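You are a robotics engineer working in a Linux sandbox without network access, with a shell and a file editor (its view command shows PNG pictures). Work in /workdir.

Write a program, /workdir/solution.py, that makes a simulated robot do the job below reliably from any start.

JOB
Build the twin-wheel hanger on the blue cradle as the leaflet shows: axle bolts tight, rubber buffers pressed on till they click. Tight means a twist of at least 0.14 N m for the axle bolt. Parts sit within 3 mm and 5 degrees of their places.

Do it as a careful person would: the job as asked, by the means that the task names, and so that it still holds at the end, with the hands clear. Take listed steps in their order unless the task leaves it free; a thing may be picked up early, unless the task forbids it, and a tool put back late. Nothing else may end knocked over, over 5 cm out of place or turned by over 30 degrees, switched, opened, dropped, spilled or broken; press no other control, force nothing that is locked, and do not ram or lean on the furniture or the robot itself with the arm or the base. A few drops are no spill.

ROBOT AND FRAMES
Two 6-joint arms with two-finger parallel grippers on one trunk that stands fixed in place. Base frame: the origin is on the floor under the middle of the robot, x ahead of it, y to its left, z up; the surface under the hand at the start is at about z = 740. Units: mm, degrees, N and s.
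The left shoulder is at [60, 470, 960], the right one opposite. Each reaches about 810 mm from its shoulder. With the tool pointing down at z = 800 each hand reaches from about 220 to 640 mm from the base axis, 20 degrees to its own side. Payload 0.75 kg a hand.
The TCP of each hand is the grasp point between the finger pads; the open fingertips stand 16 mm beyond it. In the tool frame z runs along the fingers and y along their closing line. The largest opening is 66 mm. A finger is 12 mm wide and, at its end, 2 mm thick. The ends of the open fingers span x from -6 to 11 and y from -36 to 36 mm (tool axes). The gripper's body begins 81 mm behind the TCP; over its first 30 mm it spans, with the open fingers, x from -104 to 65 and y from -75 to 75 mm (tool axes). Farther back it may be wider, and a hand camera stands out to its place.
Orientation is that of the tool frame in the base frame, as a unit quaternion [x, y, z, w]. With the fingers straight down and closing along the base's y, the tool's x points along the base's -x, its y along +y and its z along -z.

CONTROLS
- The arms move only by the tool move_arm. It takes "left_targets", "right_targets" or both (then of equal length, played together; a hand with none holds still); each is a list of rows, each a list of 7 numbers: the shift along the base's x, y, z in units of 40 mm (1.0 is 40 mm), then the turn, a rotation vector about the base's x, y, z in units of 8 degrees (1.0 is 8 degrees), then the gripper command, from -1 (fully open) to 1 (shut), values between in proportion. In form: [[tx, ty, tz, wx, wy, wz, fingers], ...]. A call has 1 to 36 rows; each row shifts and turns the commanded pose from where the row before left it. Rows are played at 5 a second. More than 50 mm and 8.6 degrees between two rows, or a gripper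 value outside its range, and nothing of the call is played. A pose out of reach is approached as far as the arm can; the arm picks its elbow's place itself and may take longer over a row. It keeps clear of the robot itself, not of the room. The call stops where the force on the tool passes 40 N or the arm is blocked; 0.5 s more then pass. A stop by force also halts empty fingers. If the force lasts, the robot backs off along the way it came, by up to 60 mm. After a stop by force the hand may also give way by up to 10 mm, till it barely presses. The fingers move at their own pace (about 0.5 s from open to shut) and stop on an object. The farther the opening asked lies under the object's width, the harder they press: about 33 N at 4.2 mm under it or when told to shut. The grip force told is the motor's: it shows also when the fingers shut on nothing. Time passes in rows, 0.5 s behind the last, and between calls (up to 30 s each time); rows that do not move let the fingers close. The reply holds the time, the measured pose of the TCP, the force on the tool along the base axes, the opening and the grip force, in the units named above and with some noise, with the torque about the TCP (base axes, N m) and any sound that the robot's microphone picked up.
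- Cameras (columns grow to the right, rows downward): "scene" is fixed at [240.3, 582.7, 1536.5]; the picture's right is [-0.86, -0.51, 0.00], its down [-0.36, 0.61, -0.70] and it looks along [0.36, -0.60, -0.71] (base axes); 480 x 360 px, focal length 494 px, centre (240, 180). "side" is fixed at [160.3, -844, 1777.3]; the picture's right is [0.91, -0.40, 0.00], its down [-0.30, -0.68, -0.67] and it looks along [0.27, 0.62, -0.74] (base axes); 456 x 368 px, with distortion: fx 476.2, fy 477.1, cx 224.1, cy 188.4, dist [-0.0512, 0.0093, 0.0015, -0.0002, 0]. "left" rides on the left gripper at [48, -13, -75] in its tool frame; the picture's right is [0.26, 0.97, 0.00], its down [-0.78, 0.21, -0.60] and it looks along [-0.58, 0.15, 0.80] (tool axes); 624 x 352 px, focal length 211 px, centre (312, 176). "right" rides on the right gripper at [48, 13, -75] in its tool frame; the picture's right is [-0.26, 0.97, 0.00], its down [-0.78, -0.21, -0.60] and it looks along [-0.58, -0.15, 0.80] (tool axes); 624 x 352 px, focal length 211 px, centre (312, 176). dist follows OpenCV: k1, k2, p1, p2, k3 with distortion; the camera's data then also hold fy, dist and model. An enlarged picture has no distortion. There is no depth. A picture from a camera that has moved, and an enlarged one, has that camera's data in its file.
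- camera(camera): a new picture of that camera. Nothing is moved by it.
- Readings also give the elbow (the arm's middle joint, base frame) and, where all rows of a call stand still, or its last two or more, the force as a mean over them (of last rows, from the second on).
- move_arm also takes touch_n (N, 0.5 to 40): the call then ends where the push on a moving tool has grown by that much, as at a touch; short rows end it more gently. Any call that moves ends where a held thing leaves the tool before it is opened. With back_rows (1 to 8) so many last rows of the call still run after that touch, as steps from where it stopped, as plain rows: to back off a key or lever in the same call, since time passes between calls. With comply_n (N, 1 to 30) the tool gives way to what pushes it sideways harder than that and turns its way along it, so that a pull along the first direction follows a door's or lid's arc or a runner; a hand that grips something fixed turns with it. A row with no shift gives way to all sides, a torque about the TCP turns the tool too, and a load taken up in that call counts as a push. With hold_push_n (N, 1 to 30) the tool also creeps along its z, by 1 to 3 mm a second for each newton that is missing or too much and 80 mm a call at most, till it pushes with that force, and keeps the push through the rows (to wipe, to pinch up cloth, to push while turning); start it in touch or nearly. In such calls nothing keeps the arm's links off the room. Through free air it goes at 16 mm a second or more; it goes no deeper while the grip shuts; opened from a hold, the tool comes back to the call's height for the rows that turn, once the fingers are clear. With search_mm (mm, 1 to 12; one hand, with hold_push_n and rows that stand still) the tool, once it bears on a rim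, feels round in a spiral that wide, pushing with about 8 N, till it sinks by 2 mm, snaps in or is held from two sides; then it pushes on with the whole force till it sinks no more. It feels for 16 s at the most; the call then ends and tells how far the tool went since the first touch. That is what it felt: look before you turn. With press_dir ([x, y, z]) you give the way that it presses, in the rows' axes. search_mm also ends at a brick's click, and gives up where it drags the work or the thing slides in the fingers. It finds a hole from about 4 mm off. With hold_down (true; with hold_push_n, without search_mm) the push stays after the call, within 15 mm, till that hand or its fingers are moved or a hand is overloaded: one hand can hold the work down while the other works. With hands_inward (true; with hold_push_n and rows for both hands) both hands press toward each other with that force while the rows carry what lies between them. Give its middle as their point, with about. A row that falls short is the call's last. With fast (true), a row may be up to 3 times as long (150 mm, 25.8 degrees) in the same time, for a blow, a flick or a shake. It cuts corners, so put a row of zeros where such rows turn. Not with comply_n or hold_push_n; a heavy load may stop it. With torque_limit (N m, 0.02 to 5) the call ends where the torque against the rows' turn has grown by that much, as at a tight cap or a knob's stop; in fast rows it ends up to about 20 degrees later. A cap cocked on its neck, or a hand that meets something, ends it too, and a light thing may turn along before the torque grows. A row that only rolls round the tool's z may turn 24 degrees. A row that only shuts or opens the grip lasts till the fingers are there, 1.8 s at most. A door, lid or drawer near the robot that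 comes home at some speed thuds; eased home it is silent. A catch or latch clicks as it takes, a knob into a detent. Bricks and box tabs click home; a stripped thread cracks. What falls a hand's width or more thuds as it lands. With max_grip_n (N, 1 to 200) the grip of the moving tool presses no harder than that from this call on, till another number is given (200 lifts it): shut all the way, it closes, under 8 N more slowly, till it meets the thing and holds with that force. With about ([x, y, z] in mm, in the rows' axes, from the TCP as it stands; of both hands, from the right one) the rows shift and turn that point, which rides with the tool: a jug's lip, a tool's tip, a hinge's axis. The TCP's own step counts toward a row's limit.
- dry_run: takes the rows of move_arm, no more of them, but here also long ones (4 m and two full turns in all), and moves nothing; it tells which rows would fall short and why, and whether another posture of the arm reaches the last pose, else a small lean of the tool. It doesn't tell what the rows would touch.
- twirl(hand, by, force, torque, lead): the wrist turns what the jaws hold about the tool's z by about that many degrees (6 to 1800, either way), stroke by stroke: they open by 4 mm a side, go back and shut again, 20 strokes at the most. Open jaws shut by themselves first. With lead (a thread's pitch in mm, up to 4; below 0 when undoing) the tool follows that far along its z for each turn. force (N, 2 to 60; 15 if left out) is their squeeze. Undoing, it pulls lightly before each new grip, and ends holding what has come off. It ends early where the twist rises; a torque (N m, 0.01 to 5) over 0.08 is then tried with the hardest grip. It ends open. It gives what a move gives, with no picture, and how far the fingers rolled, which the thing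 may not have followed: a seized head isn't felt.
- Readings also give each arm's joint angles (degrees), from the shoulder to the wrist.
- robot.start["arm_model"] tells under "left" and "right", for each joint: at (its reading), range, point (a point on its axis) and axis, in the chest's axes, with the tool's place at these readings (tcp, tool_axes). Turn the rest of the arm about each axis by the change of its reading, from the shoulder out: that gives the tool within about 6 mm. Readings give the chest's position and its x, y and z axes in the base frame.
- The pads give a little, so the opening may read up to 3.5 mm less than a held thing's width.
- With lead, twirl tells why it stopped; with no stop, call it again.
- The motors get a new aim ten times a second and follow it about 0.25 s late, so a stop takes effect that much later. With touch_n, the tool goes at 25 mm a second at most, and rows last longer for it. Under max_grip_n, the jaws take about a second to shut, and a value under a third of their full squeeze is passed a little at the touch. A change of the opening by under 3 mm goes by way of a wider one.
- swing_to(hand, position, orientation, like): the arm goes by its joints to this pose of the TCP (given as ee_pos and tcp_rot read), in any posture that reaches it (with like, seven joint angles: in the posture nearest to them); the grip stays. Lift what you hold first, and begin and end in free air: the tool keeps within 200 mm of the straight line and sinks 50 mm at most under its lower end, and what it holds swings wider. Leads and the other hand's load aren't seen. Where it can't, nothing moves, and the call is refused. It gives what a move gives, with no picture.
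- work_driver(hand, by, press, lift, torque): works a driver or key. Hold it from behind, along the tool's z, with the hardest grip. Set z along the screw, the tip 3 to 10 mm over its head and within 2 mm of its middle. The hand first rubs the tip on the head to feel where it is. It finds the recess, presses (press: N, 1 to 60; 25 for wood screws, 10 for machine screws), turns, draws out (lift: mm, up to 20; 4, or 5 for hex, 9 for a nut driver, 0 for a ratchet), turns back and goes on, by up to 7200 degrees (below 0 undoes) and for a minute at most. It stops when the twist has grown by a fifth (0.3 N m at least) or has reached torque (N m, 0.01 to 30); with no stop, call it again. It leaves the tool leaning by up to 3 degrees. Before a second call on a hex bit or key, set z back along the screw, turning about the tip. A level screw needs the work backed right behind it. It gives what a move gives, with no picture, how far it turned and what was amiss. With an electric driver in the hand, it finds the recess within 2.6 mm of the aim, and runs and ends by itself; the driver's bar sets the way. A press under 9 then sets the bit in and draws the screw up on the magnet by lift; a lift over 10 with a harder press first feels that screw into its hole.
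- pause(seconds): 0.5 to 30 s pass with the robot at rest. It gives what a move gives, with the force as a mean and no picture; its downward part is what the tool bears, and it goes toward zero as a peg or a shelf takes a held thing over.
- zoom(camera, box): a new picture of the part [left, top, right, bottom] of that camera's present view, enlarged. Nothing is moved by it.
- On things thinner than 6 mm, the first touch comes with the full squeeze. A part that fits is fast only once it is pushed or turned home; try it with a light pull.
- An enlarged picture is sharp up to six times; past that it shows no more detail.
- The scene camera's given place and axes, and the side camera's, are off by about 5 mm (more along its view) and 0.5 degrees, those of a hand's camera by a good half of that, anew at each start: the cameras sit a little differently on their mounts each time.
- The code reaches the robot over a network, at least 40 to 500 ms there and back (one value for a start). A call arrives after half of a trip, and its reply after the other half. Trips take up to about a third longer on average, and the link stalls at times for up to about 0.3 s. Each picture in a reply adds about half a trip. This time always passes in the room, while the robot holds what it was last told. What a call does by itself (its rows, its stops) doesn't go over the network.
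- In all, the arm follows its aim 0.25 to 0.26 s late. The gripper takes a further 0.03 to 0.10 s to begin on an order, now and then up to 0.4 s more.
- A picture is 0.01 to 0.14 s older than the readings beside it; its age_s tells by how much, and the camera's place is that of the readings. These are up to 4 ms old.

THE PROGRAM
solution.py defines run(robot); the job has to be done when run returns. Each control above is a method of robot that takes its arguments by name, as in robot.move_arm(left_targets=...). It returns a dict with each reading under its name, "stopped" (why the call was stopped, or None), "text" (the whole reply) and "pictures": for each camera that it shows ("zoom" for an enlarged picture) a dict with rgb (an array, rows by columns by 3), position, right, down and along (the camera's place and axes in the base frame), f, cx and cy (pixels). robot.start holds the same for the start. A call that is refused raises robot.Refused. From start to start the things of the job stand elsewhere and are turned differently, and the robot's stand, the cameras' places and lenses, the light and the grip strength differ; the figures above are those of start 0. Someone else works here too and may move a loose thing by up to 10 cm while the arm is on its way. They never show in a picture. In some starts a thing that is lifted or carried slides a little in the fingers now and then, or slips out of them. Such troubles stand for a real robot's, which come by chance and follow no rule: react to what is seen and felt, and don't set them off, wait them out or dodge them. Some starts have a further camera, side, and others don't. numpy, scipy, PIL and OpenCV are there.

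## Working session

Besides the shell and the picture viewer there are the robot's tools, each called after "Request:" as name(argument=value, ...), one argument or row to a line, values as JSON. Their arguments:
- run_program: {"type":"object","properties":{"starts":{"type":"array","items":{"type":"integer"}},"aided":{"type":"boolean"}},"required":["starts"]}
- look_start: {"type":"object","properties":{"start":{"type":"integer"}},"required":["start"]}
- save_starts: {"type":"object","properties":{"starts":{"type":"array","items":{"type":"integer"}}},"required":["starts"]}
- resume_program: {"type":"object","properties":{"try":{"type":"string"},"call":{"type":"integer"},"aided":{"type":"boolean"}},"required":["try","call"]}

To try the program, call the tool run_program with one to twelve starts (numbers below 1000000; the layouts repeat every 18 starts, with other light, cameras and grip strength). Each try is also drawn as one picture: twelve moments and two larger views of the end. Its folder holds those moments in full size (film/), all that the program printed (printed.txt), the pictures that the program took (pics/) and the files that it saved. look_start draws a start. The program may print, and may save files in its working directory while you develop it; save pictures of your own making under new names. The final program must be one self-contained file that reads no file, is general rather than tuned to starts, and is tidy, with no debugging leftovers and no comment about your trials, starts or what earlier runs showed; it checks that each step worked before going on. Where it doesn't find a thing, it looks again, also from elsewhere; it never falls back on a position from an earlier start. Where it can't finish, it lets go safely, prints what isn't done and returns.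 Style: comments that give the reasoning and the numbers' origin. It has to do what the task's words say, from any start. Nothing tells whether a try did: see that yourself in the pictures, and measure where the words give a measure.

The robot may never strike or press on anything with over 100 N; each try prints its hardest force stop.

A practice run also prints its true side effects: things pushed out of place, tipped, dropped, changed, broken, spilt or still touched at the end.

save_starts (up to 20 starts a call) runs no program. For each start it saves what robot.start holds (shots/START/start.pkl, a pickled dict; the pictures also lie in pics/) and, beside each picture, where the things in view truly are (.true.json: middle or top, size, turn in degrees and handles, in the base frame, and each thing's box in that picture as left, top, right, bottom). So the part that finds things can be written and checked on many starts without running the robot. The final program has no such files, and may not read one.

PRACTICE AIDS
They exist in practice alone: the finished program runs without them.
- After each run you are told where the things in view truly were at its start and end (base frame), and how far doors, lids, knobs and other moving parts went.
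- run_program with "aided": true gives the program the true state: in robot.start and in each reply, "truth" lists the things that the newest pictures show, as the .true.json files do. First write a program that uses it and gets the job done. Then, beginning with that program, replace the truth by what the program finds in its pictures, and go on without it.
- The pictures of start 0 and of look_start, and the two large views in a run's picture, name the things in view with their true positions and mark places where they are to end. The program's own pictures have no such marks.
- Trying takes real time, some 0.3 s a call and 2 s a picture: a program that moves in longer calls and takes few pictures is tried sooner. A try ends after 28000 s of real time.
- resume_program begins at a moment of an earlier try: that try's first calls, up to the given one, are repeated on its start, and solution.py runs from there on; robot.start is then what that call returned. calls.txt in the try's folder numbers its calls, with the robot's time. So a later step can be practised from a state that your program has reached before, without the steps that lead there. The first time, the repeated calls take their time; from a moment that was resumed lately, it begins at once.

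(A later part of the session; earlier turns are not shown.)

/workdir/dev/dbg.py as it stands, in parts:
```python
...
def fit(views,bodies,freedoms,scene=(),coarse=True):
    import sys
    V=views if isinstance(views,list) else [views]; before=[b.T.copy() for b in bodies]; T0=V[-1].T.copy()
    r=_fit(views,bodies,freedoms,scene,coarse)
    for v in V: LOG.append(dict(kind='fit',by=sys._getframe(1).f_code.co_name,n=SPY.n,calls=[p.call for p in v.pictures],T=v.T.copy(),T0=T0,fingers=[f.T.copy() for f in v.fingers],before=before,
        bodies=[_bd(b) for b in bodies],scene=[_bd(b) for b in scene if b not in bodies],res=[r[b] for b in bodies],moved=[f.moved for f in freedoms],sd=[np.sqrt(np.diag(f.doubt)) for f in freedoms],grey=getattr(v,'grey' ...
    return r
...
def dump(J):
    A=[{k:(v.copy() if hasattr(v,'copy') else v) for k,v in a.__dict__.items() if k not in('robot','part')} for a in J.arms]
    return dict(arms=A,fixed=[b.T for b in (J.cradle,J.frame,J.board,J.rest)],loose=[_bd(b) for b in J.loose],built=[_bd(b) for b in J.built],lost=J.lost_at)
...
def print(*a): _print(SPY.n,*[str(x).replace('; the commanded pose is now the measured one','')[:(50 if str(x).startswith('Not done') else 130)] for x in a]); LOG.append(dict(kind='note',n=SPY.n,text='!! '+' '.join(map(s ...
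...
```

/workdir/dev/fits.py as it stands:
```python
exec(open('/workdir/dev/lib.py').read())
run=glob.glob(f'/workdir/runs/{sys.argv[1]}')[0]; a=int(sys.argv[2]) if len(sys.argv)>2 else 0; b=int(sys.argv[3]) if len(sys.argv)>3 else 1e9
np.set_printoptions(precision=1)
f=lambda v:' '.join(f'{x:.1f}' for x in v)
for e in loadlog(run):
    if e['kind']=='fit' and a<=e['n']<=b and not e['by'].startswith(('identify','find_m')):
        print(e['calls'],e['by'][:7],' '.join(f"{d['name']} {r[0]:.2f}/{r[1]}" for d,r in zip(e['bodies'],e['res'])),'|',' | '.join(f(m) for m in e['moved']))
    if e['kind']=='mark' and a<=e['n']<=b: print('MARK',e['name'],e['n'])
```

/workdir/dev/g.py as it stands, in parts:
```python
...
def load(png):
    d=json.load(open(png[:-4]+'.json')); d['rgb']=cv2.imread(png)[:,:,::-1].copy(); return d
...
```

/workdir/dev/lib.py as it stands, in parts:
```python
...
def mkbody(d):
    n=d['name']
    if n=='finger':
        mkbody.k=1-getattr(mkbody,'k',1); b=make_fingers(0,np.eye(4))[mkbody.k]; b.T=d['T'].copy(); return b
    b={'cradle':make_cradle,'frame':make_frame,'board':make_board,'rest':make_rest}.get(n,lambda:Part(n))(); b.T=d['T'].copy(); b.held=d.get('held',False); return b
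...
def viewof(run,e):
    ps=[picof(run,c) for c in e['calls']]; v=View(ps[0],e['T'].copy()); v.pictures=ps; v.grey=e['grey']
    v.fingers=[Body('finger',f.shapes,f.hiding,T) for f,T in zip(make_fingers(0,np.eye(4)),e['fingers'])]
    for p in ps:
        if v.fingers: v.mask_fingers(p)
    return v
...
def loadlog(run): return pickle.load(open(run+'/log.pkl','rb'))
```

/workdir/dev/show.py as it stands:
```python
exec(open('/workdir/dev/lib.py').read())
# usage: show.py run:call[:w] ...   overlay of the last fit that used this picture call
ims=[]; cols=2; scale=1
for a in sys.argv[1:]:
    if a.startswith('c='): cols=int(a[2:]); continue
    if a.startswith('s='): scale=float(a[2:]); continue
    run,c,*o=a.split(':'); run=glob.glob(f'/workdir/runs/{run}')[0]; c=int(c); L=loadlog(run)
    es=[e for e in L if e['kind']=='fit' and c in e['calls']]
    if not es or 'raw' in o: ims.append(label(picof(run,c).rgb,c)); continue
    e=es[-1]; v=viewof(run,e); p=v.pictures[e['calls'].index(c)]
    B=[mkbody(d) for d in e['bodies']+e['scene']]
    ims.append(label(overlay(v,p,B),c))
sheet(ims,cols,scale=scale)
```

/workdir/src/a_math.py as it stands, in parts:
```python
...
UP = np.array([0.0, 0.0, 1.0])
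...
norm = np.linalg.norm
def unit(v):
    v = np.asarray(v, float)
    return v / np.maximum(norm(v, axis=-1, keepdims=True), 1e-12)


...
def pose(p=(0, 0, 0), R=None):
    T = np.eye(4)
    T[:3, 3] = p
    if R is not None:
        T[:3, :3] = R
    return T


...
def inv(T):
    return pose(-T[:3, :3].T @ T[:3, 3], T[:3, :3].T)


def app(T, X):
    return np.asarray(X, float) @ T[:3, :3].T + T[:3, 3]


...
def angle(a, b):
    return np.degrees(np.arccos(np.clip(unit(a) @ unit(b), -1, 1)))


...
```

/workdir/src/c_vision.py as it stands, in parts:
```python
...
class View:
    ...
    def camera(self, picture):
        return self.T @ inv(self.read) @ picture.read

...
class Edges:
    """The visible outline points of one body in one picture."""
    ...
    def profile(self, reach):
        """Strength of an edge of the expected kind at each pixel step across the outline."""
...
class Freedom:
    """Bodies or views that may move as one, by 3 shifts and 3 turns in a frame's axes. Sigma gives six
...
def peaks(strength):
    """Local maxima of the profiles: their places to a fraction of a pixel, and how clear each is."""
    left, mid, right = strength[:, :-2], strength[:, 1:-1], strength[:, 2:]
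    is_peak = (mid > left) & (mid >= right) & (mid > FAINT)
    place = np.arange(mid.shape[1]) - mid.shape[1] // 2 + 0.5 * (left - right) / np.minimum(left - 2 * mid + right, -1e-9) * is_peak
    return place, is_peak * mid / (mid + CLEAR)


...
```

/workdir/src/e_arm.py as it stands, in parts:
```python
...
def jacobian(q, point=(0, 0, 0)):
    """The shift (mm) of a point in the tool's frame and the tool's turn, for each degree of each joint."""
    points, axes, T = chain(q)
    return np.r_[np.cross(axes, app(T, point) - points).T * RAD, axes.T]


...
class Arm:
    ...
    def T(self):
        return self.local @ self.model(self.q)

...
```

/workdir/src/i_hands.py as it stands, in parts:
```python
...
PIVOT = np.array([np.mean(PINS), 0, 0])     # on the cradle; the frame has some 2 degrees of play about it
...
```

```bash
cd /workdir; python3 dev/fits.py 021_start116 326 620 | grep -n "measure\|sight" | head -40; python3 dev/show.py 021_start116:276 021_start116:278 021_start116:276:raw 021_start116:278:raw c=2
```

```text
1:[333, 334] sight cradle 0.98/120 frame 0.78/141 | 0.3 1.0 0.6 0.4 -0.1 0.2 | 0.1 0.2 -0.0 -0.0 0.0 -0.1
2:[333, 334] measure bush 0.55/134 | -0.2 -0.2 -1.0 -0.4 2.1 -0.3
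3:[333, 334] measure bush 0.59/126 | -0.1 -0.2 -1.3 -0.4 7.4 -0.2
4:[337, 338] sight cradle 0.99/194 frame 0.72/627 | -1.9 -0.5 0.2 0.6 -0.4 0.1 | 0.2 0.2 -0.0 -0.0 0.0 0.1
5:[339, 340] sight cradle 0.92/167 frame 0.79/256 | 0.4 0.7 -0.2 0.1 -0.2 -0.0 | -0.3 -0.1 -0.0 -0.0 0.0 -0.1
6:[337, 338] measure bush 0.46/212 | -0.5 -0.2 1.3 -0.9 5.1 -0.6
7:[339, 340] measure bush 0.46/212 | -0.5 -0.2 1.3 -0.9 5.1 -0.6
8:[337, 338] measure bush 0.47/212 | -0.5 -0.2 1.2 -1.0 5.7 -0.6
9:[339, 340] measure bush 0.47/212 | -0.5 -0.2 1.2 -1.0 5.7 -0.6
10:[415, 416] sight cradle 1.00/238 frame 0.77/221 | -0.9 0.6 0.1 -0.3 -0.4 0.2 | 0.2 -0.1 -0.0 0.0 0.0 0.2
12:[431, 432] sight cradle 0.99/182 frame 0.75/349 | 0.0 -0.4 -0.2 -0.2 0.2 0.0 | 0.0 0.0 0.0 -0.0 -0.0 -0.1
13:[431, 432] measure bush 0.78/133 | 0.2 -0.3 0.4 0.1 -0.0 0.1
14:[435, 436] sight cradle 0.95/246 frame 0.66/558 | -2.5 -0.7 -0.3 -0.1 -0.3 0.0 | 0.1 -0.0 -0.0 0.0 0.0 -0.2
15:[437, 438] sight cradle 0.91/122 frame 0.89/277 | -0.3 -0.1 -1.0 -0.1 0.1 -0.0 | -0.2 -0.0 0.0 -0.0 -0.0 0.2
16:[435, 436] measure bush 0.73/230 | 0.0 -0.0 -0.1 1.3 0.9 0.6
17:[437, 438] measure bush 0.73/230 | 0.0 -0.0 -0.1 1.3 0.9 0.6
18:[435, 436] measure bush 0.73/230 | 0.0 -0.0 -0.1 1.2 0.9 0.6
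19:[437, 438] measure bush 0.73/230 | 0.0 -0.0 -0.1 1.2 0.9 0.6
20:[489, 490] sight cradle 0.98/244 frame 0.76/367 | -0.1 -0.2 -0.4 -0.3 0.0 -0.0 | -0.0 -0.3 0.0 0.0 -0.0 -0.1
21:[489, 490] measure bush 0.81/129 | 0.5 0.1 -2.0 -0.1 0.4 -0.0
22:[493, 494] sight cradle 0.97/237 frame 0.66/562 | -1.8 -0.2 -0.3 -0.1 -0.4 0.1 | 0.2 -0.1 -0.0 0.0 0.0 -0.2
23:[495, 496] sight cradle 0.88/111 frame 0.87/292 | -0.6 -0.8 -1.0 0.0 0.2 -0.1 | -0.1 -0.0 0.0 -0.0 -0.0 0.2
24:[493, 494] measure bush 0.77/226 | -0.0 -0.0 -0.2 0.6 0.4 0.3
25:[495, 496] measure bush 0.77/226 | -0.0 -0.0 -0.2 0.6 0.4 0.3
26:[561, 562] sight cradle 1.00/253 frame 0.86/218 | -0.8 0.4 0.2 -0.3 -0.5 0.0 | 0.1 -0.1 -0.0 0.0 0.0 0.2
28:[574, 575] sight cradle 0.93/135 frame 0.75/326 | -0.4 -0.4 0.8 -0.1 -0.0 -0.1 | -0.1 0.1 -0.0 -0.0 0.0 -0.1
29:[574, 575] measure bush 0.86/120 | 1.7 -0.2 2.0 0.2 -0.5 0.1
30:[578, 579] sight cradle 0.97/238 frame 0.68/565 | -1.5 -0.1 -0.0 -0.1 -0.3 0.1 | 0.1 -0.0 -0.0 0.0 0.0 -0.2
31:[580, 581] sight cradle 0.92/119 frame 0.88/295 | -0.8 -0.8 -1.5 0.0 0.2 -0.1 | -0.1 0.0 0.0 -0.0 -0.0 0.2
32:[578, 579] measure bush 0.72/231 | 0.1 0.1 -0.0 0.9 -2.8 0.5
33:[580, 581] measure bush 0.72/231 | 0.1 0.1 -0.0 0.9 -2.8 0.5
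34:[578, 579] measure bush 0.72/231 | 0.1 0.1 -0.0 0.8 -2.9 0.5
35:[580, 581] measure bush 0.72/231 | 0.1 0.1 -0.0 0.8 -2.9 0.5
36:[610, 611] sight cradle 0.82/161 frame 0.92/374 | -0.7 -0.4 0.3 -0.0 -0.0 -0.0 | 0.3 0.4 -0.0 -0.0 0.0 -0.7
39:[615, 616] sight cradle 1.00/54 frame 0.74/46 | 0.1 -1.0 0.1 -0.3 -0.0 -0.0 | 0.0 -0.0 -0.0 0.0 0.0 0.0
```

View /workdir/dev/m.png

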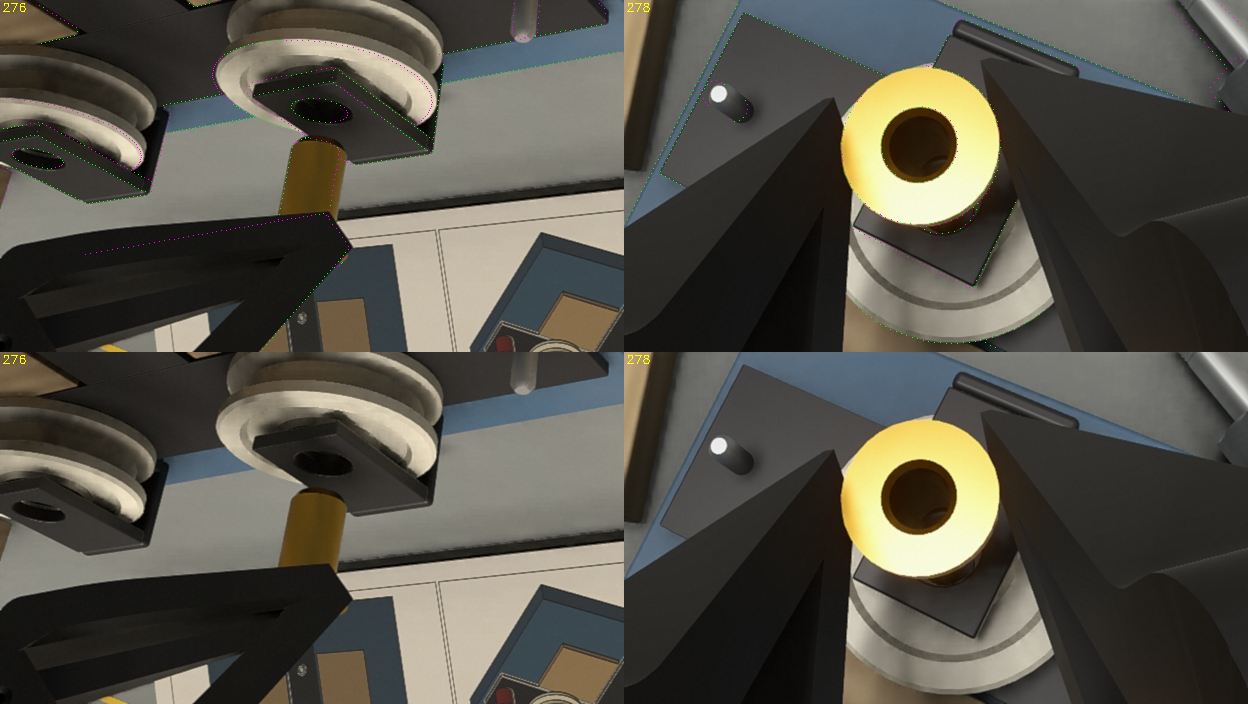

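```bash
cd /workdir; cat src/b_shapes.py src/c_vision.py; sed -n 20,50p dev/lib.py
```

```text
# ----------------------------------------------------------------------------------------------
# Shapes: each gives its outline as seen from an eye, where rays hit it and how far points are from it
# ----------------------------------------------------------------------------------------------

# Typical colours. Only the direction of the contrast between two of them is used.
COLOURS = dict(bench=(150, 152, 150), blue=(95, 135, 175), wood=(225, 190, 140), dark=(55, 55, 58),
               brass=(150, 108, 20), red=(175, 45, 40), white=(245, 238, 220), zinc=(205, 205, 208),
               steel=(150, 150, 150), black=(18, 18, 17), hole=(30, 27, 22))
MATERIAL = {name: i for i, name in enumerate(COLOURS)}


def along(a, b, step):
    """Points spread along a straight edge, clear of its corners, with their direction."""
    n = max(1, int(norm(b - a) / step))
    s = (np.arange(n)[:, None] + 0.5) / n
    return a + s * (b - a), np.tile(unit(b - a), (n, 1))


def circle(centre, radius, step):
    a = np.linspace(0, 2 * np.pi, max(12, int(2 * np.pi * radius / step)), endpoint=False)
    out = np.c_[np.cos(a), np.sin(a), 0 * a]
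    return centre + radius * out, np.cross(UP, out), out


class Hull:
    """The convex solid round some corners. With creases, edges between two seen faces count too."""

    def __init__(self, corners, material, creases=False):
        self.corners, self.material, self.creases = np.array(corners, float), MATERIAL[material], creases
        hull = ConvexHull(self.corners)
        planes, face = np.unique(hull.equations.round(5) + 0.0, axis=0, return_inverse=True)
        self.normals, self.offsets, face = planes[:, :3], -planes[:, 3], face.ravel()
        self.edges = []
        for i, triangle in enumerate(hull.simplices):
            for k, j in enumerate(hull.neighbors[i]):
                if face[i] < face[j]:
                    a, b = self.corners[np.delete(triangle, k)]
                    forward = np.cross(b - a, self.corners[triangle[k]] - a) @ self.normals[face[i]] > 0
                    self.edges.append((*((a, b) if forward else (b, a)), face[i], face[j]))

    def outline(self, eye, step):
        """Edges run anticlockwise round the faces that are turned to the eye."""
        front = self.normals @ eye > self.offsets
        return [along(*((a, b) if front[f] else (b, a)), step) for a, b, f, g in self.edges
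                if front[f] != front[g] or (self.creases and front[f])]

    def hit(self, eye, rays):
        slope = rays @ self.normals.T
        t = (self.offsets - self.normals @ eye) / np.where(abs(slope) < 1e-9, 1e-9, slope)
        enter = np.where(slope < 0, t, -np.inf).max(1)
        leave = np.where(slope >= 0, t, np.inf).min(1)
        return np.where((enter < leave) & (enter > 0), enter, np.inf)

    def gap(self, X):
        return (X @ self.normals.T - self.offsets).max(1)


def box(x0, x1, y0, y1, z0, z1, material, creases=False):
    return Hull(list(product((x0, x1), (y0, y1), (z0, z1))), material, creases)


class Cylinder:
    """An upright cylinder; ends tells which of its two rims are sharp enough to be measured."""

    def __init__(self, x, y, radius, z0, z1, material, ends=(True, True), creases=False):
        self.centre, self.radius, self.z0, self.z1 = np.array([x, y, 0.0]), radius, z0, z1
        self.material, self.ends, self.creases = MATERIAL[material], ends, creases

    def outline(self, eye, step):
        edges = []
        for z, sign, sharp in ((self.z0, -1, self.ends[0]), (self.z1, 1, self.ends[1])):
            X, T, out = circle(self.centre + z * UP, self.radius, step)
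            wall, face = ((eye - X) * out).sum(1) > 0, sign * (eye[2] - z) > 0
            keep = ((wall != face) | (self.creases and face)) & sharp
            edges.append((X[keep], T[keep] * (sign if face else -sign)))
        d = (eye - self.centre)[:2]
        if norm(d) > 1.3 * self.radius:
            for sign in (1, -1):
                p = self.centre + rz(heading(d) + sign * np.degrees(np.arccos(self.radius / norm(d))))[:, 0] * self.radius
                edges.append(along(*[p + self.z0 * UP, p + self.z1 * UP][::sign], step))
        return edges

    def hit(self, eye, rays):
        o = (eye - self.centre)[:2]
        a, b = np.maximum((rays[:, :2] ** 2).sum(1), 1e-12), rays[:, :2] @ o
        disc = b * b - a * (o @ o - self.radius ** 2)
        root = np.sqrt(np.maximum(disc, 0))
        tz = (np.array([self.z0, self.z1]) - eye[2]) / np.where(abs(rays[:, 2:]) < 1e-9, 1e-9, rays[:, 2:])
        enter, leave = np.maximum((-b - root) / a, tz.min(1)), np.minimum((-b + root) / a, tz.max(1))
        return np.where((disc > 0) & (enter < leave) & (enter > 0), enter, np.inf)

    def gap(self, X):
        return np.maximum(norm(X[:, :2] - self.centre[:2], axis=1) - self.radius, np.maximum(self.z0 - X[:, 2], X[:, 2] - self.z1))


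class Spot:
    """A round mark on a top face, such as the mouth of a hole."""

    def __init__(self, x, y, radius, z, material):
        self.centre, self.radius, self.material = np.array([x, y, z + 0.02]), radius, MATERIAL[material]
        self.creases = True

    def outline(self, eye, step):
        return [circle(self.centre, self.radius, step)[:2]] if eye[2] > self.centre[2] else []

    def hit(self, eye, rays):
        t = (self.centre[2] - eye[2]) / np.minimum(rays[:, 2], -1e-9)
        inside = norm(eye[:2] + t[:, None] * rays[:, :2] - self.centre[:2], axis=1) < self.radius
        return np.where(inside & (t > 0), t, np.inf)

    def gap(self, X):
        return norm(X - self.centre, axis=1)


class Body:
    """A rigid thing: shapes to be measured, further ones that only hide things, and a pose."""

    def __init__(self, name, shapes, hiding=(), T=None):
        self.name, self.shapes, self.hiding, self.T = name, list(shapes), list(hiding), T
        self.held, self.centre = False, np.zeros(3)

    @property
    def p(self):
        return self.T[:3, 3]

    @property
    def middle(self):
        return app(self.T, self.centre)

    def outline(self, eye, step):
        local = app(inv(self.T), eye)
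        found = [(X, D, np.full(len(X), i)) for i, s in enumerate(self.shapes) for X, D in s.outline(local, step)]
        X, D, index = (np.concatenate(part) for part in zip(*found, (np.zeros((0, 3)), np.zeros((0, 3)), np.zeros(0, int))))
        return app(self.T, X), D @ self.T[:3, :3].T, index

    def gap(self, X):
        """How far the nearest of these points is outside the body (a lower bound; below 0 inside)."""
        local = app(inv(self.T), X)
        return min(shape.gap(local).min() for shape in self.shapes + self.hiding)


def cast(bodies, eye, rays):
    """Distance and material of what each unit ray meets first (the bench if nothing else)."""
    depth, material = np.full(len(rays), np.inf), np.full(len(rays), MATERIAL['bench'])
    for body in bodies:
        local, local_rays = app(inv(body.T), eye), rays @ body.T[:3, :3]
        for shape in body.shapes + body.hiding:
            t = shape.hit(local, local_rays)
            material[t < depth] = shape.material
            depth = np.minimum(depth, t)
    return depth, material


# ----------------------------------------------------------------------------------------------
# Pictures, and fitting the outlines of known shapes to the edges in them
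# ----------------------------------------------------------------------------------------------

def tones(rgb):
    """Log brightness and two log colour ratios: their steps don't change with light or colour cast."""
    r, g, b = np.moveaxis(np.log(np.asarray(rgb, np.float32) + 14), -1, 0)
    return np.stack([(r + 2 * g + b) / 4, 1.4 * (r - b), 1.4 * (r + b - 2 * g)], -1)


def contrast_table():
    """For each inner and outer material the direction of the step across their edge; 0 if unknown."""
    t = tones(list(COLOURS.values())) * [0.5, 1, 1]
    table = unit(t[None] - t[:, None])
    steel = MATERIAL['steel']
    for other, name in enumerate(COLOURS):
        if name in ('blue', 'wood', 'brass', 'red'):
            table[steel, other, 0] = table[other, steel, 0] = 0
        elif name not in ('black', 'hole'):       # bright steel mirrors both light and dark
            table[steel, other] = table[other, steel] = 0
    return unit(table)


CONTRAST = contrast_table()


class Picture:
    def __init__(self, data):
        self.rgb = np.ascontiguousarray(data['rgb'])
        self.f, self.centre = data['f'], np.array([data['cx'], data['cy']])
        self.size = np.array(self.rgb.shape[1::-1])
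        u, _, vt = np.linalg.svd(np.array([data['right'], data['down'], data['along']], float).T)
        self.read = pose(data['position'], u @ vt)      # the camera's pose as the motors tell it
        self.tones = tones(cv2.GaussianBlur(self.rgb.astype(np.float32), (0, 0), 0.7))
        self.blocked = np.zeros(self.rgb.shape[:2], np.uint8)

    def project(self, X):
        return X[..., :2] / np.maximum(X[..., 2:], 1e-3) * self.f + self.centre

    def rays(self, uv):
        n = (np.asarray(uv, float) - self.centre) / self.f
        return unit(np.concatenate([n, np.ones_like(n[..., :1])], -1))

    def sample(self, image, uv):
        uv = (uv - 0.5).astype(np.float32)
        return cv2.remap(image, uv[..., 0], uv[..., 1], cv2.INTER_LINEAR, borderMode=cv2.BORDER_REPLICATE)

    def shows(self, uv, margin=3, over_fingers=False):
        inside = ((uv > margin) & (uv < self.size - margin)).all(-1)
        col, row = np.moveaxis(np.clip(uv, 0, self.size - 1).astype(int), -1, 0)
        return inside & (over_fingers | (self.blocked[row, col] == 0))


class View:
    """Pictures that one camera took at rest. T is the best guess of that camera's true pose."""

    def __init__(self, picture, T):
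        self.pictures, self.T, self.read = [picture], T, picture.read
        self.fingers = []       # posed in the camera's frame

    @property
    def p(self):
        return self.T[:3, 3]

    def camera(self, picture):
        return self.T @ inv(self.read) @ picture.read

    def mask_fingers(self, picture):
        step = 4
        uv = np.stack(np.meshgrid(*[np.arange(step / 2, n, step) for n in picture.size]), -1)
        depth, _ = cast(self.fingers, np.zeros(3), picture.rays(uv.reshape(-1, 2)))
        mask = cv2.resize(np.isfinite(depth).reshape(uv.shape[:2]).astype(np.uint8), picture.rgb.shape[1::-1],
                          interpolation=cv2.INTER_NEAREST)
        picture.blocked = cv2.dilate(mask, np.ones((2 * step + 1, 2 * step + 1), np.uint8))

    def project(self, X, picture=None):
        picture = picture or self.pictures[0]
        return picture.project(app(inv(self.camera(picture)), X))

    def on_plane(self, uv, z, picture=None):
        picture = picture or self.pictures[0]
        C = self.camera(picture)
        rays = picture.rays(uv) @ C[:3, :3].T
        return C[:3, 3] + rays * ((z - C[2, 3]) / np.minimum(rays[..., 2], -1e-3))[..., None]


class Edges:
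    """The visible outline points of one body in one picture."""

    def __init__(self, view, picture, body, scene, spacing=5.0):
        self.view, self.picture, self.body = view, picture, body
        C = view.camera(picture)
        eye = C[:3, 3]
        X, D, index = body.outline(eye, float(np.clip(spacing * norm(body.p - eye) / picture.f, 0.5, 6)))
        Xc = app(inv(C), X)
        uv = picture.project(Xc)
        keep = (Xc[:, 2] > 15) & picture.shows(uv, 3, body.held)
        X, D, Xc, uv, index = X[keep], D[keep], Xc[keep], uv[keep], index[keep]
        run = unit(picture.project(Xc + 0.1 * D @ C[:3, :3]) - uv)
        normal = np.c_[-run[:, 1], run[:, 0]]
        # A ray just inside and one just outside the edge tell if it is hidden, and what lies behind it.
        distance = norm(Xc, axis=1)
        side = normal * (0.15 * picture.f / distance)[:, None]
        fingers = [Body(f.name, f.shapes, f.hiding, view.T @ f.T) for f in view.fingers if body.held]
        depth, material = cast([body] + [b for b in scene if b is not body] + fingers, eye,
                               picture.rays(np.r_[uv - side, uv + side]) @ C[:3, :3].T)
        (inside, outside), (inner, outer) = depth.reshape(2, -1), material.reshape(2, -1)
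        own = np.array([s.material for s in body.shapes])[index]
        creases = np.array([getattr(s, 'creases', False) for s in body.shapes])[index]
        keep = (np.minimum(inside, outside) > distance - 1.5) & (inner == own) & ((outer != own) | creases)
        self.X, self.uv, self.normal, self.index = X[keep], uv[keep], normal[keep], index[keep]
        self.local = app(inv(body.T), self.X)
        self.contrast = CONTRAST[own[keep], outer[keep]]

    def __len__(self):
        return len(self.X)

    def profile(self, reach):
        """Strength of an edge of the expected kind at each pixel step across the outline."""
        steps = np.arange(-reach - 1, reach + 2.0)
        uv = self.uv[:, None] + steps[:, None] * self.normal[:, None]
        run = np.c_[self.normal[:, 1], -self.normal[:, 0]][:, None]
        values = sum(self.picture.sample(self.picture.tones, uv + k * run) for k in (-1.3, 0, 1.3)) / 3
        slope = (values[:, 2:] - values[:, :-2]) / 2
        strength = np.where(self.contrast.any(1)[:, None], (slope * self.contrast[:, None]).sum(2), abs(slope[..., 0]))
        return np.maximum(strength, 0) * self.picture.shows(uv[:, 1:-1], 1, self.body.held)

    def jacobian(self, freedom):
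        """Pixels across the outline for a standard deviation of each of the freedom's six moves."""
        sign = sum(1 if thing is self.body else -1 if thing is self.view else 0 for thing in freedom.things)
        if sign == 0:
            return np.zeros((len(self), 6))
        C = self.view.camera(self.picture)
        Xc = app(inv(C), self.X)
        g = np.c_[self.normal, -(self.normal * Xc[:, :2]).sum(1) / Xc[:, 2]] * self.picture.f / Xc[:, 2:] @ C[:3, :3].T
        F = freedom.frame
        return sign * np.c_[g @ F[:3, :3], np.cross(self.X - F[:3, 3], g) @ F[:3, :3] * RAD] @ freedom.root


class Freedom:
    """Bodies or views that may move as one, by 3 shifts and 3 turns in a frame's axes. Sigma gives six
    standard deviations or their covariance; after a fit, doubt is the covariance that is left."""

    def __init__(self, things, sigma, frame=None):
        self.things = things if isinstance(things, list) else [things]
        self.doubt = np.diag(np.maximum(sigma, 1e-4) ** 2) if np.ndim(sigma) == 1 else sigma
        self.root = np.linalg.cholesky(self.doubt)
        self.frame = pose(self.things[0].p) if frame is None else frame.copy()
        self.steps = np.zeros(6)        # how far it has moved, in standard deviations

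    @property
    def moved(self):
        return self.root @ self.steps

    def move(self, steps):
        step = self.root @ steps
        shift = self.frame[:3, :3] @ step[:3]
        motion = pose(shift) @ about(self.frame[:3, 3], rot(self.frame[:3, :3] @ step[3:]))
        for thing in self.things:
            thing.T = motion @ thing.T
        self.frame[:3, 3] += shift
        self.steps = self.steps + steps


FAINT, CLEAR = 0.012, 0.05      # edge strengths (log units a pixel): above the grain, and beyond doubt


def peaks(strength):
    """Local maxima of the profiles: their places to a fraction of a pixel, and how clear each is."""
    left, mid, right = strength[:, :-2], strength[:, 1:-1], strength[:, 2:]
    is_peak = (mid > left) & (mid >= right) & (mid > FAINT)
    place = np.arange(mid.shape[1]) - mid.shape[1] // 2 + 0.5 * (left - right) / np.minimum(left - 2 * mid + right, -1e-9) * is_peak
    return place, is_peak * mid / (mid + CLEAR)


def stacked(edges, freedoms):
    return np.vstack([np.hstack([e.jacobian(f) for f in freedoms]) for e in edges])


def search(edges, freedoms, reach):
    """Cross-entropy search for the move that lays the most outline on edges, far from the first guess."""
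    moved = np.concatenate([f.steps for f in freedoms])
    J = stacked(edges, freedoms)
    strength = np.vstack([e.profile(reach) for e in edges])
    thin = slice(None, None, len(J) // 300 + 1)
    J, strength = J[thin].astype(np.float32), strength[thin]
    strength = np.pad(strength ** 2 / (strength ** 2 + CLEAR ** 2), ((0, 0), (1, 1))).astype(np.float32)
    rng, rows = np.random.default_rng(0), np.arange(len(J))
    draws = rng.normal(size=(3000, len(moved))) - moved
    draws[0] = 0
    for slack in np.geomspace(max(reach / 8, 1.5), 1.0, 7):
        width = 2 * int(slack / 2) + 1
        wide = cv2.GaussianBlur(cv2.dilate(strength, np.ones((1, width))), (2 * int(2 * slack) + 1, 1), slack * 0.7)
        columns = np.clip(np.rint(draws.astype(np.float32) @ J.T) + reach + 1, 0, 2 * reach + 2).astype(int)
        score = wide[rows, columns].mean(1) - 0.003 * ((draws + moved) ** 2).sum(1)
        best = draws[np.argsort(-score)[:30]]
        # New draws round the best ones, scattered so that the outline moves by about the slack.
        scatter = np.linalg.cholesky(np.linalg.inv(J.T @ J / len(J) / (0.6 * slack) ** 2 + 6 * np.eye(len(moved))))
        draws = np.r_[best, best[rng.integers(0, 30, 900)] + rng.normal(size=(900, len(moved))) @ scatter.T]
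    for i, f in enumerate(freedoms):
        f.move(best[0, 6 * i:6 * i + 6])


def fit(views, bodies, freedoms, scene=(), coarse=True):
    """Moves the freedoms till the bodies' outlines lie on the pictures' edges.

    Returns, for each body, the share of its visible outline that was found and the number of points."""
    views = views if isinstance(views, list) else [views]
    scene = list(dict.fromkeys([*bodies, *scene]))

    def outlines():
        found = [Edges(v, p, b, scene) for v in views for p in v.pictures for b in bodies]
        return [e for e in found if len(e)]

    for scale in (2.5, 0.8) if coarse else ():
        edges = outlines()
        if edges:
            spread = norm(stacked(edges, freedoms), axis=1)
            search(edges, freedoms, int(np.clip(scale * np.percentile(spread, 80), 5, 90)))
    result = {b: (0.0, 0) for b in bodies}
    for gate in (5.0, 3.0, 2.0):
        edges = outlines()
        if not edges:
            break
        J = stacked(edges, freedoms)
        place, clear = peaks(np.vstack([e.profile(8) for e in edges]))
        moved = np.concatenate([f.steps for f in freedoms])
        step, rows = np.zeros(len(moved)), np.arange(len(J))
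        for _ in range(6):
            miss = place - (J @ step)[:, None]
            weight = clear * np.maximum(1 - (miss / gate) ** 2, 0) ** 2
            pick = weight.argmax(1)
            # Neighbouring points share their errors, so each counts as if it were 1.5 pixels unsure.
            w = weight[rows, pick] / 1.5 ** 2
            H = J.T @ (J * w[:, None]) + np.eye(len(moved))
            step = np.linalg.solve(H, J.T @ (w * place[rows, pick]) - moved)
        for i, f in enumerate(freedoms):
            own = slice(6 * i, 6 * i + 6)
            f.move(step[own])
            f.doubt = f.root @ np.linalg.inv(H)[own, own] @ f.root.T
        good = (abs(miss[rows, pick]) < 1.3) & (clear[rows, pick] > 0.25)
        owner = np.concatenate([np.full(len(e), bodies.index(e.body)) for e in edges])
        result = {b: (float(good[owner == i].sum() / max((owner == i).sum(), 1)), int((owner == i).sum()))
                  for i, b in enumerate(bodies)}
    return result
    cv2.imwrite(out,M[:,:,::-1])
def mkbody(d):
    n=d['name']
    if n=='finger':
        mkbody.k=1-getattr(mkbody,'k',1); b=make_fingers(0,np.eye(4))[mkbody.k]; b.T=d['T'].copy(); return b
    b={'cradle':make_cradle,'frame':make_frame,'board':make_board,'rest':make_rest}.get(n,lambda:Part(n))(); b.T=d['T'].copy(); b.held=d.get('held',False); return b
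def picof(run,call):
    return Picture(loadpic(picfile(run,call)))
@lru_cache
def _picmap(run):
    calls=[int(l.split()[0]) for l in open(run+'/calls.txt') if len(l.split())>3 and l.split()[0].isdigit() and l.split()[3] in('camera','zoom')]
    files=sorted((f for f in glob.glob(run+'/pics/*.png') if not f.split('/')[-1].startswith('000')),key=lambda f:int(f.split('/')[-1].split('_')[0]))
    return dict(zip(calls[::-1],files[::-1]))
def picfile(run,call): return _picmap(run)[call]
def viewof(run,e):
    ps=[picof(run,c) for c in e['calls']]; v=View(ps[0],e['T'].copy()); v.pictures=ps; v.grey=e['grey']
    v.fingers=[Body('finger',f.shapes,f.hiding,T) for f,T in zip(make_fingers(0,np.eye(4)),e['fingers'])]
    for p in ps:
        if v.fingers: v.mask_fingers(p)
    return v
def crop(im,uv,r,size=200):
    u,v=map(int,uv); r=int(r); p=cv2.copyMakeBorder(im,r,r,r,r,cv2.BORDER_CONSTANT); u=min(max(u,0),im.shape[1]); v=min(max(v,0),im.shape[0])
    return cv2.resize(p[v:v+2*r,u:u+2*r],(size,size),interpolation=cv2.INTER_AREA if 2*r>size else cv2.INTER_CUBIC)
def label(im,t): 
    im=im.copy(); cv2.putText(im,str(t),(2,11),0,.4,(255,255,0),1); return im
def loadlog(run): return pickle.load(open(run+'/log.pkl','rb'))
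```

```bash
cd /workdir; python3 - <<'E'
import json,glob
f=sorted(glob.glob('shots/0/pics/*.true.json')+glob.glob('shots/0/*.true.json'))
print(f[:2])
d=json.load(open(f[-1]))
for t in (d if isinstance(d,list) else d.get('things',d)):
    print({k:v for k,v in t.items() if k!='box'})
E
ls runs/021_start116/pics | wc -l; du -sh runs; df -h /workdir | tail -1
```

```text
['shots/0/pics/000_left.true.json', 'shots/0/pics/000_right.true.json']
{'name': 'hanger frame', 'centre': [592.0, 225.0, 767.0], 'size': [236.0, 163.0, 28.0], 'yaw': -76.0, 'tilt': 6, 'foot_top_z': [739.0, 794.0]}
{'name': 'nylon wheel', 'centre': [421.0, 29.0, 749.0], 'size': [56.0, 56.0, 18.0], 'yaw': 155.0, 'tilt': 0, 'foot_top_z': [740.0, 758.0]}
{'name': 'brass bush', 'centre': [598.0, -167.0, 773.0], 'size': [22.0, 22.0, 27.0], 'yaw': -84.0, 'tilt': 0, 'foot_top_z': [760.0, 787.0]}
{'name': 'axle washer', 'centre': [548.0, -172.0, 770.0], 'size': [22.0, 22.0, 2.0], 'yaw': -84.0, 'tilt': 0, 'foot_top_z': [769.0, 771.0]}
{'name': 'nylon wheel', 'centre': [410.0, -346.0, 749.0], 'size': [56.0, 56.0, 18.0], 'yaw': 171.0, 'tilt': 0, 'foot_top_z': [740.0, 758.0]}
{'name': 'brass bush', 'centre': [603.0, -219.0, 773.0], 'size': [22.0, 22.0, 27.0], 'yaw': -84.0, 'tilt': 0, 'foot_top_z': [760.0, 787.0]}
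{'name': 'axle washer', 'centre': [553.0, -224.0, 770.0], 'size': [22.0, 22.0, 2.0], 'yaw': -84.0, 'tilt': 0, 'foot_top_z': [769.0, 771.0]}
{'name': 'axle bolt', 'centre': [581.0, -300.0, 747.0], 'size': [22.0, 19.0, 42.0], 'yaw': -135.0, 'tilt': 80, 'foot_top_z': [734.0, 761.0]}
{'name': 'rubber buffer', 'centre': [498.0, -177.0, 769.0], 'size': [18.0, 18.0, 19.0], 'yaw': -84.0, 'tilt': 0, 'foot_top_z': [760.0, 779.0]}
{'name': 'axle bolt', 'centre': [407.0, -231.0, 747.0], 'size': [22.0, 19.0, 42.0], 'yaw': -14.0, 'tilt': 80, 'foot_top_z': [734.0, 761.0]}
{'name': 'rubber buffer', 'centre': [503.0, -229.0, 769.0], 'size': [18.0, 18.0, 19.0], 'yaw': -84.0, 'tilt': 0, 'foot_top_z': [760.0, 779.0]}
{'name': 'coil spring', 'centre': [395.0, -430.0, 751.0], 'size': [46.0, 22.0, 22.0], 'yaw': -95.0, 'tilt': 0, 'foot_top_z': [740.0, 762.0]}
{'name': 'nylon guide', 'centre': [485.0, -395.0, 753.0], 'size': [12.0, 26.0, 26.0], 'yaw': -84.0, 'tilt': 0, 'foot_top_z': [740.0, 766.0]}
{'name': 'nylon guide', 'centre': [475.0, -455.0, 753.0], 'size': [12.0, 26.0, 26.0], 'yaw': -98.0, 'tilt': 0, 'foot_top_z': [740.0, 766.0]}
{'name': 'axle board', 'centre': [575.0, -195.0, 756.0], 'size': [104.0, 200.0, 32.0], 'yaw': -84.0, 'tilt': 0, 'foot_top_z': [740.0, 772.0]}
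{'name': 'latch plate', 'centre': [595.0, -435.0, 749.0], 'size': [110.0, 70.0, 19.0], 'yaw': -87.0, 'tilt': 0, 'foot_top_z': [740.0, 759.0]}
380
1.9G	runs
/dev/vda        252G  3.3G   78G   4% /
```

```bash
cd /workdir; cat > dev/ba1.py <<'E'
# collect edge residuals of cradle + seated frame over many views
exec(open('/workdir/dev/lib.py').read())
import scipy.sparse as sp
def shape_rows(b,e,g,nrm):
    """derivatives wrt. generic shape parameters; g = px per mm (3) in body axes"""
    rows=[]
    for X,i,gi,ni in zip(e.local,e.index,g,nrm):
        s=b.shapes[i]; d={}; tag=f'{b.name}{i}'
        if isinstance(s,Hull):
            lo,hi=s.corners.min(0),s.corners.max(0); on=[]
            for a in range(3):
                for nm,v in (('0',lo),('1',hi)):
                    if abs(X[a]-v[a])<1e-4: d[f'{tag}.{"xyz"[a]}{nm}']=gi[a]; on.append((a,1 if nm=='1' else -1))
            c=[ni[a]*sg for a,sg in on]
            if len(c)==2 and min(c)>-1e-3: d[f'{tag}.round']=-norm(gi)*(abs(c[0])+abs(c[1])-1)
            elif len(c)==2: d['crease']=1
        else:
            out=unit((X-s.centre)*[1,1,0]); d[f'{tag}.r']=gi@out; d[f'{tag}.x']=gi[0]; d[f'{tag}.y']=gi[1]
            if isinstance(s,Spot): d[f'{tag}.z1']=gi[2]
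            else:
                if abs(X[2]-s.z1)<1e-4: d[f'{tag}.z1']=gi[2]
                if abs(X[2]-s.z0)<1e-4: d[f'{tag}.z0']=gi[2]
        rows.append(d)
    return rows
def collect(run,e,bodies,scene):
    v=viewof(run,e); cr,fr=bodies[:2]
    cam=Freedom(v,[2,2,2,.6,.6,.6]); play=Freedom(bodies[1:],[.4,.4,.01,.01,.01,1],cr.T@pose(PIVOT))
    fit(v,bodies[:2],[cam,play],scene,coarse=False)
    cam=Freedom(v,[3,3,3,1,1,1]); play=Freedom(bodies[1:],[.4,.4,.01,.01,.01,1.5],cr.T@pose(PIVOT)); R=[];J=[];P=[];W=[]
    for p in v.pictures:
        for b in bodies[:2]:
            E=Edges(v,p,b,bodies+scene)
            if not len(E): continue
            pl,cl=peaks(E.profile(7)); w=cl*np.maximum(1-(pl/5.5)**2,0)**2; k=w.argmax(1); r=pl[np.arange(len(E)),k]; c=cl[np.arange(len(E)),k]
            C=v.camera(p); Xc=app(inv(C),E.X); g=np.c_[E.normal,-(E.normal*Xc[:,:2]).sum(1)/Xc[:,2]]*p.f/Xc[:,2:]@C[:3,:3].T@b.T[:3,:3]
            rows=shape_rows(b,E,g,unit(g)); Jn=np.c_[E.jacobian(cam),E.jacobian(play)]
            for i in np.nonzero(c>.25)[0]: R.append(r[i]);J.append(Jn[i]);P.append(rows[i]);W.append(norm(g[i]))
    return dict(r=np.array(R),J=np.array(J),P=P,g=np.array(W),run=run,call=e['calls'],tilt=angle(v.p-fr.p,UP))
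if __name__=='__main__':
    out=[]
    for run in sorted(glob.glob('/workdir/runs/01[5-9]*')+glob.glob('/workdir/runs/020*')+glob.glob('/workdir/runs/021_start1[12][680]')):
        try: L=loadlog(run)
        except Exception: continue
        for e in L:
            if e['kind']=='fit' and e['by']=='sight' and len(e['bodies'])==2 and e['res'][0][1]>80 and e['res'][1][1]>150 and e['res'][1][0]>.55:
                try: out.append(collect(run,e,[mkbody(d) for d in e['bodies']],[mkbody(d) for d in e['scene']]))
                except KeyError: pass
        print(run,len(out),flush=True)
    pickle.dump(out,open('/tmp/ba.pkl','wb'))
E
time python3 dev/ba1.py
```

```text
/workdir/runs/015_start0 0
/workdir/runs/016_start0 0
/workdir/runs/017_start0 12
/workdir/runs/018_start0 24
/workdir/runs/019_start0 26
/workdir/runs/020_start0 28
/workdir/runs/021_start110 28
/workdir/runs/021_start116 68
/workdir/runs/021_start118 87
/workdir/runs/021_start120 103
real	0m18.061s
user	0m17.658s
sys	0m0.402s
```

```bash
cd /workdir; cat > dev/ba2.py <<'E'
import pickle,numpy as np,sys
D=pickle.load(open('/tmp/ba.pkl','rb'))
# tie mirrored shapes
def tie(k):
    if '.' not in k: return None
    t,p=k.split('.'); b,i=(('cradle',int(t[6:])) if t.startswith('cradle') else ('frame',int(t[5:]))); s=1
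    if b=='cradle': nm,m={0:('base',0),1:('pad',0),2:('pad',1),3:('pinA',0),4:('pinB',0)}[i]
    else:
        if i<4: nm,m=['bar','tail','holeA','holeB'][i],0
        else: nm,m=['forktop','wall','foot','forkhole','thread','stud'][(i-4)%6],(i-4)//6
    if m and p in('y0','y1'): p,s={'y0':'y1','y1':'y0'}[p],-1
    elif m and p=='y': s=-1
    if nm in('base','bar','tail') and p=='y0': p,s='y1',-1
    if p=='y' and nm in('pinA','pinB','holeA','holeB'): return None
    return nm+'.'+p,s
names=sorted({tie(k)[0] for d in D for r in d['P'] for k in r if tie(k)})+['bias']; ix={n:i for i,n in enumerate(names)}
for d in D:
    A=np.zeros((len(d['r']),len(names)))
    for i,r in enumerate(d['P']):
        for k,v in r.items():
            t=tie(k)
            if t: A[i,ix[t[0]]]+=v*t[1]
    d['A']=A; d['crease']=np.array(['crease' in r for r in d['P']]); d['w']=np.ones(len(A))
prior=np.ones(len(names))*1.0
for n in sys.argv[1:]: prior[ix[n]]=.01
for it in range(8):
    H=np.diag(1/prior**2); b=np.zeros(len(names))
    for d in D:
        w=d['w']/1.5**2*np.where(d['crease'],.2,1); J,A,r=d['J'],d['A'],d['r']; Hn=np.linalg.inv(J.T@(J*w[:,None])+np.eye(12)); C=J.T@(A*w[:,None]); bn=J.T@(w*r)
        H+=A.T@(A*w[:,None])-C.T@Hn@C; b+=A.T@(w*r)-C.T@Hn@bn; d['s']=(Hn,C,bn)
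    th=np.linalg.solve(H,b); gate=max(5-it*.6,1.8)
    for d in D:
        Hn,C,bn=d['s']; d['n']=Hn@(bn-C@th); d['e']=d['r']-d['J']@d['n']-d['A']@th; d['w']=np.maximum(1-(d['e']/gate)**2,0)**2
sd=np.sqrt(np.diag(np.linalg.inv(H))); cnt=sum((d['A']!=0).sum(0) for d in D)
print('before',np.mean([np.mean(abs(d['r'])<.7) for d in D]),'after',np.mean([np.mean(abs(d['e'])<.7) for d in D]))
last=None
for n,t,s,c in zip(names,th,sd,cnt):
    if n.split('.')[0]!=last: print(); last=n.split('.')[0]; print(last,end=': ')
    print(f"{n.split('.')[-1]} {t:+.2f}({s:.2f})",end='  ')
E
python3 dev/ba2.py bar.y1 forkhole.x bar.z1
```

```text
before 0.7195505098335828 after 0.8478379626909756

bar: round +0.71(0.15)  x0 -0.10(0.03)  x1 +0.02(0.03)  y1 +0.00(0.01)  z0 +0.02(0.13)  z1 -0.00(0.01)  
base: round +2.04(0.35)  x0 -0.74(0.12)  x1 +0.50(0.08)  y1 +0.26(0.08)  z0 +0.76(0.25)  z1 +0.26(0.14)  
foot: round +0.23(0.82)  x1 -0.35(0.83)  y0 +0.16(0.28)  y1 -0.02(0.18)  z0 +0.04(0.44)  
forkhole: r +0.20(0.02)  x +0.00(0.01)  y +0.03(0.03)  z1 +0.06(0.07)  
forktop: round +0.90(0.07)  x0 -0.02(0.03)  x1 -0.43(0.03)  y0 +0.06(0.02)  y1 +0.10(0.02)  z0 +0.07(0.08)  z1 +0.14(0.07)  
holeA: r +0.32(0.09)  x +0.15(0.15)  z1 -0.15(0.29)  
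holeB: r +0.33(0.12)  x +0.22(0.19)  z1 -0.11(0.31)  
pad: round +1.30(0.19)  x0 -0.90(0.07)  x1 -0.45(0.06)  y0 -0.69(0.04)  y1 -0.15(0.05)  z0 +0.49(0.14)  z1 +0.72(0.12)  
pinA: r -0.29(0.19)  x -0.63(0.17)  z1 +0.61(0.29)  
pinB: r -0.32(0.19)  x -0.66(0.17)  z1 +0.65(0.29)  
stud: r -0.41(0.02)  x -0.16(0.04)  y -1.31(0.06)  z0 -0.40(0.10)  z1 +0.61(0.10)  
tail: round +2.55(0.47)  x0 +0.30(0.14)  y1 +0.05(0.07)  z0 -1.19(0.27)  z1 +1.54(0.26)  
thread: r +0.73(0.15)  x -0.10(0.14)  y +0.00(0.45)  z1 -0.53(0.44)  
wall: round +0.32(0.36)  x1 -0.83(0.08)  y0 +0.25(0.14)  y1 -0.11(0.12)  z0 +1.03(0.15)  
bias: bias +0.00(1.00)  
```

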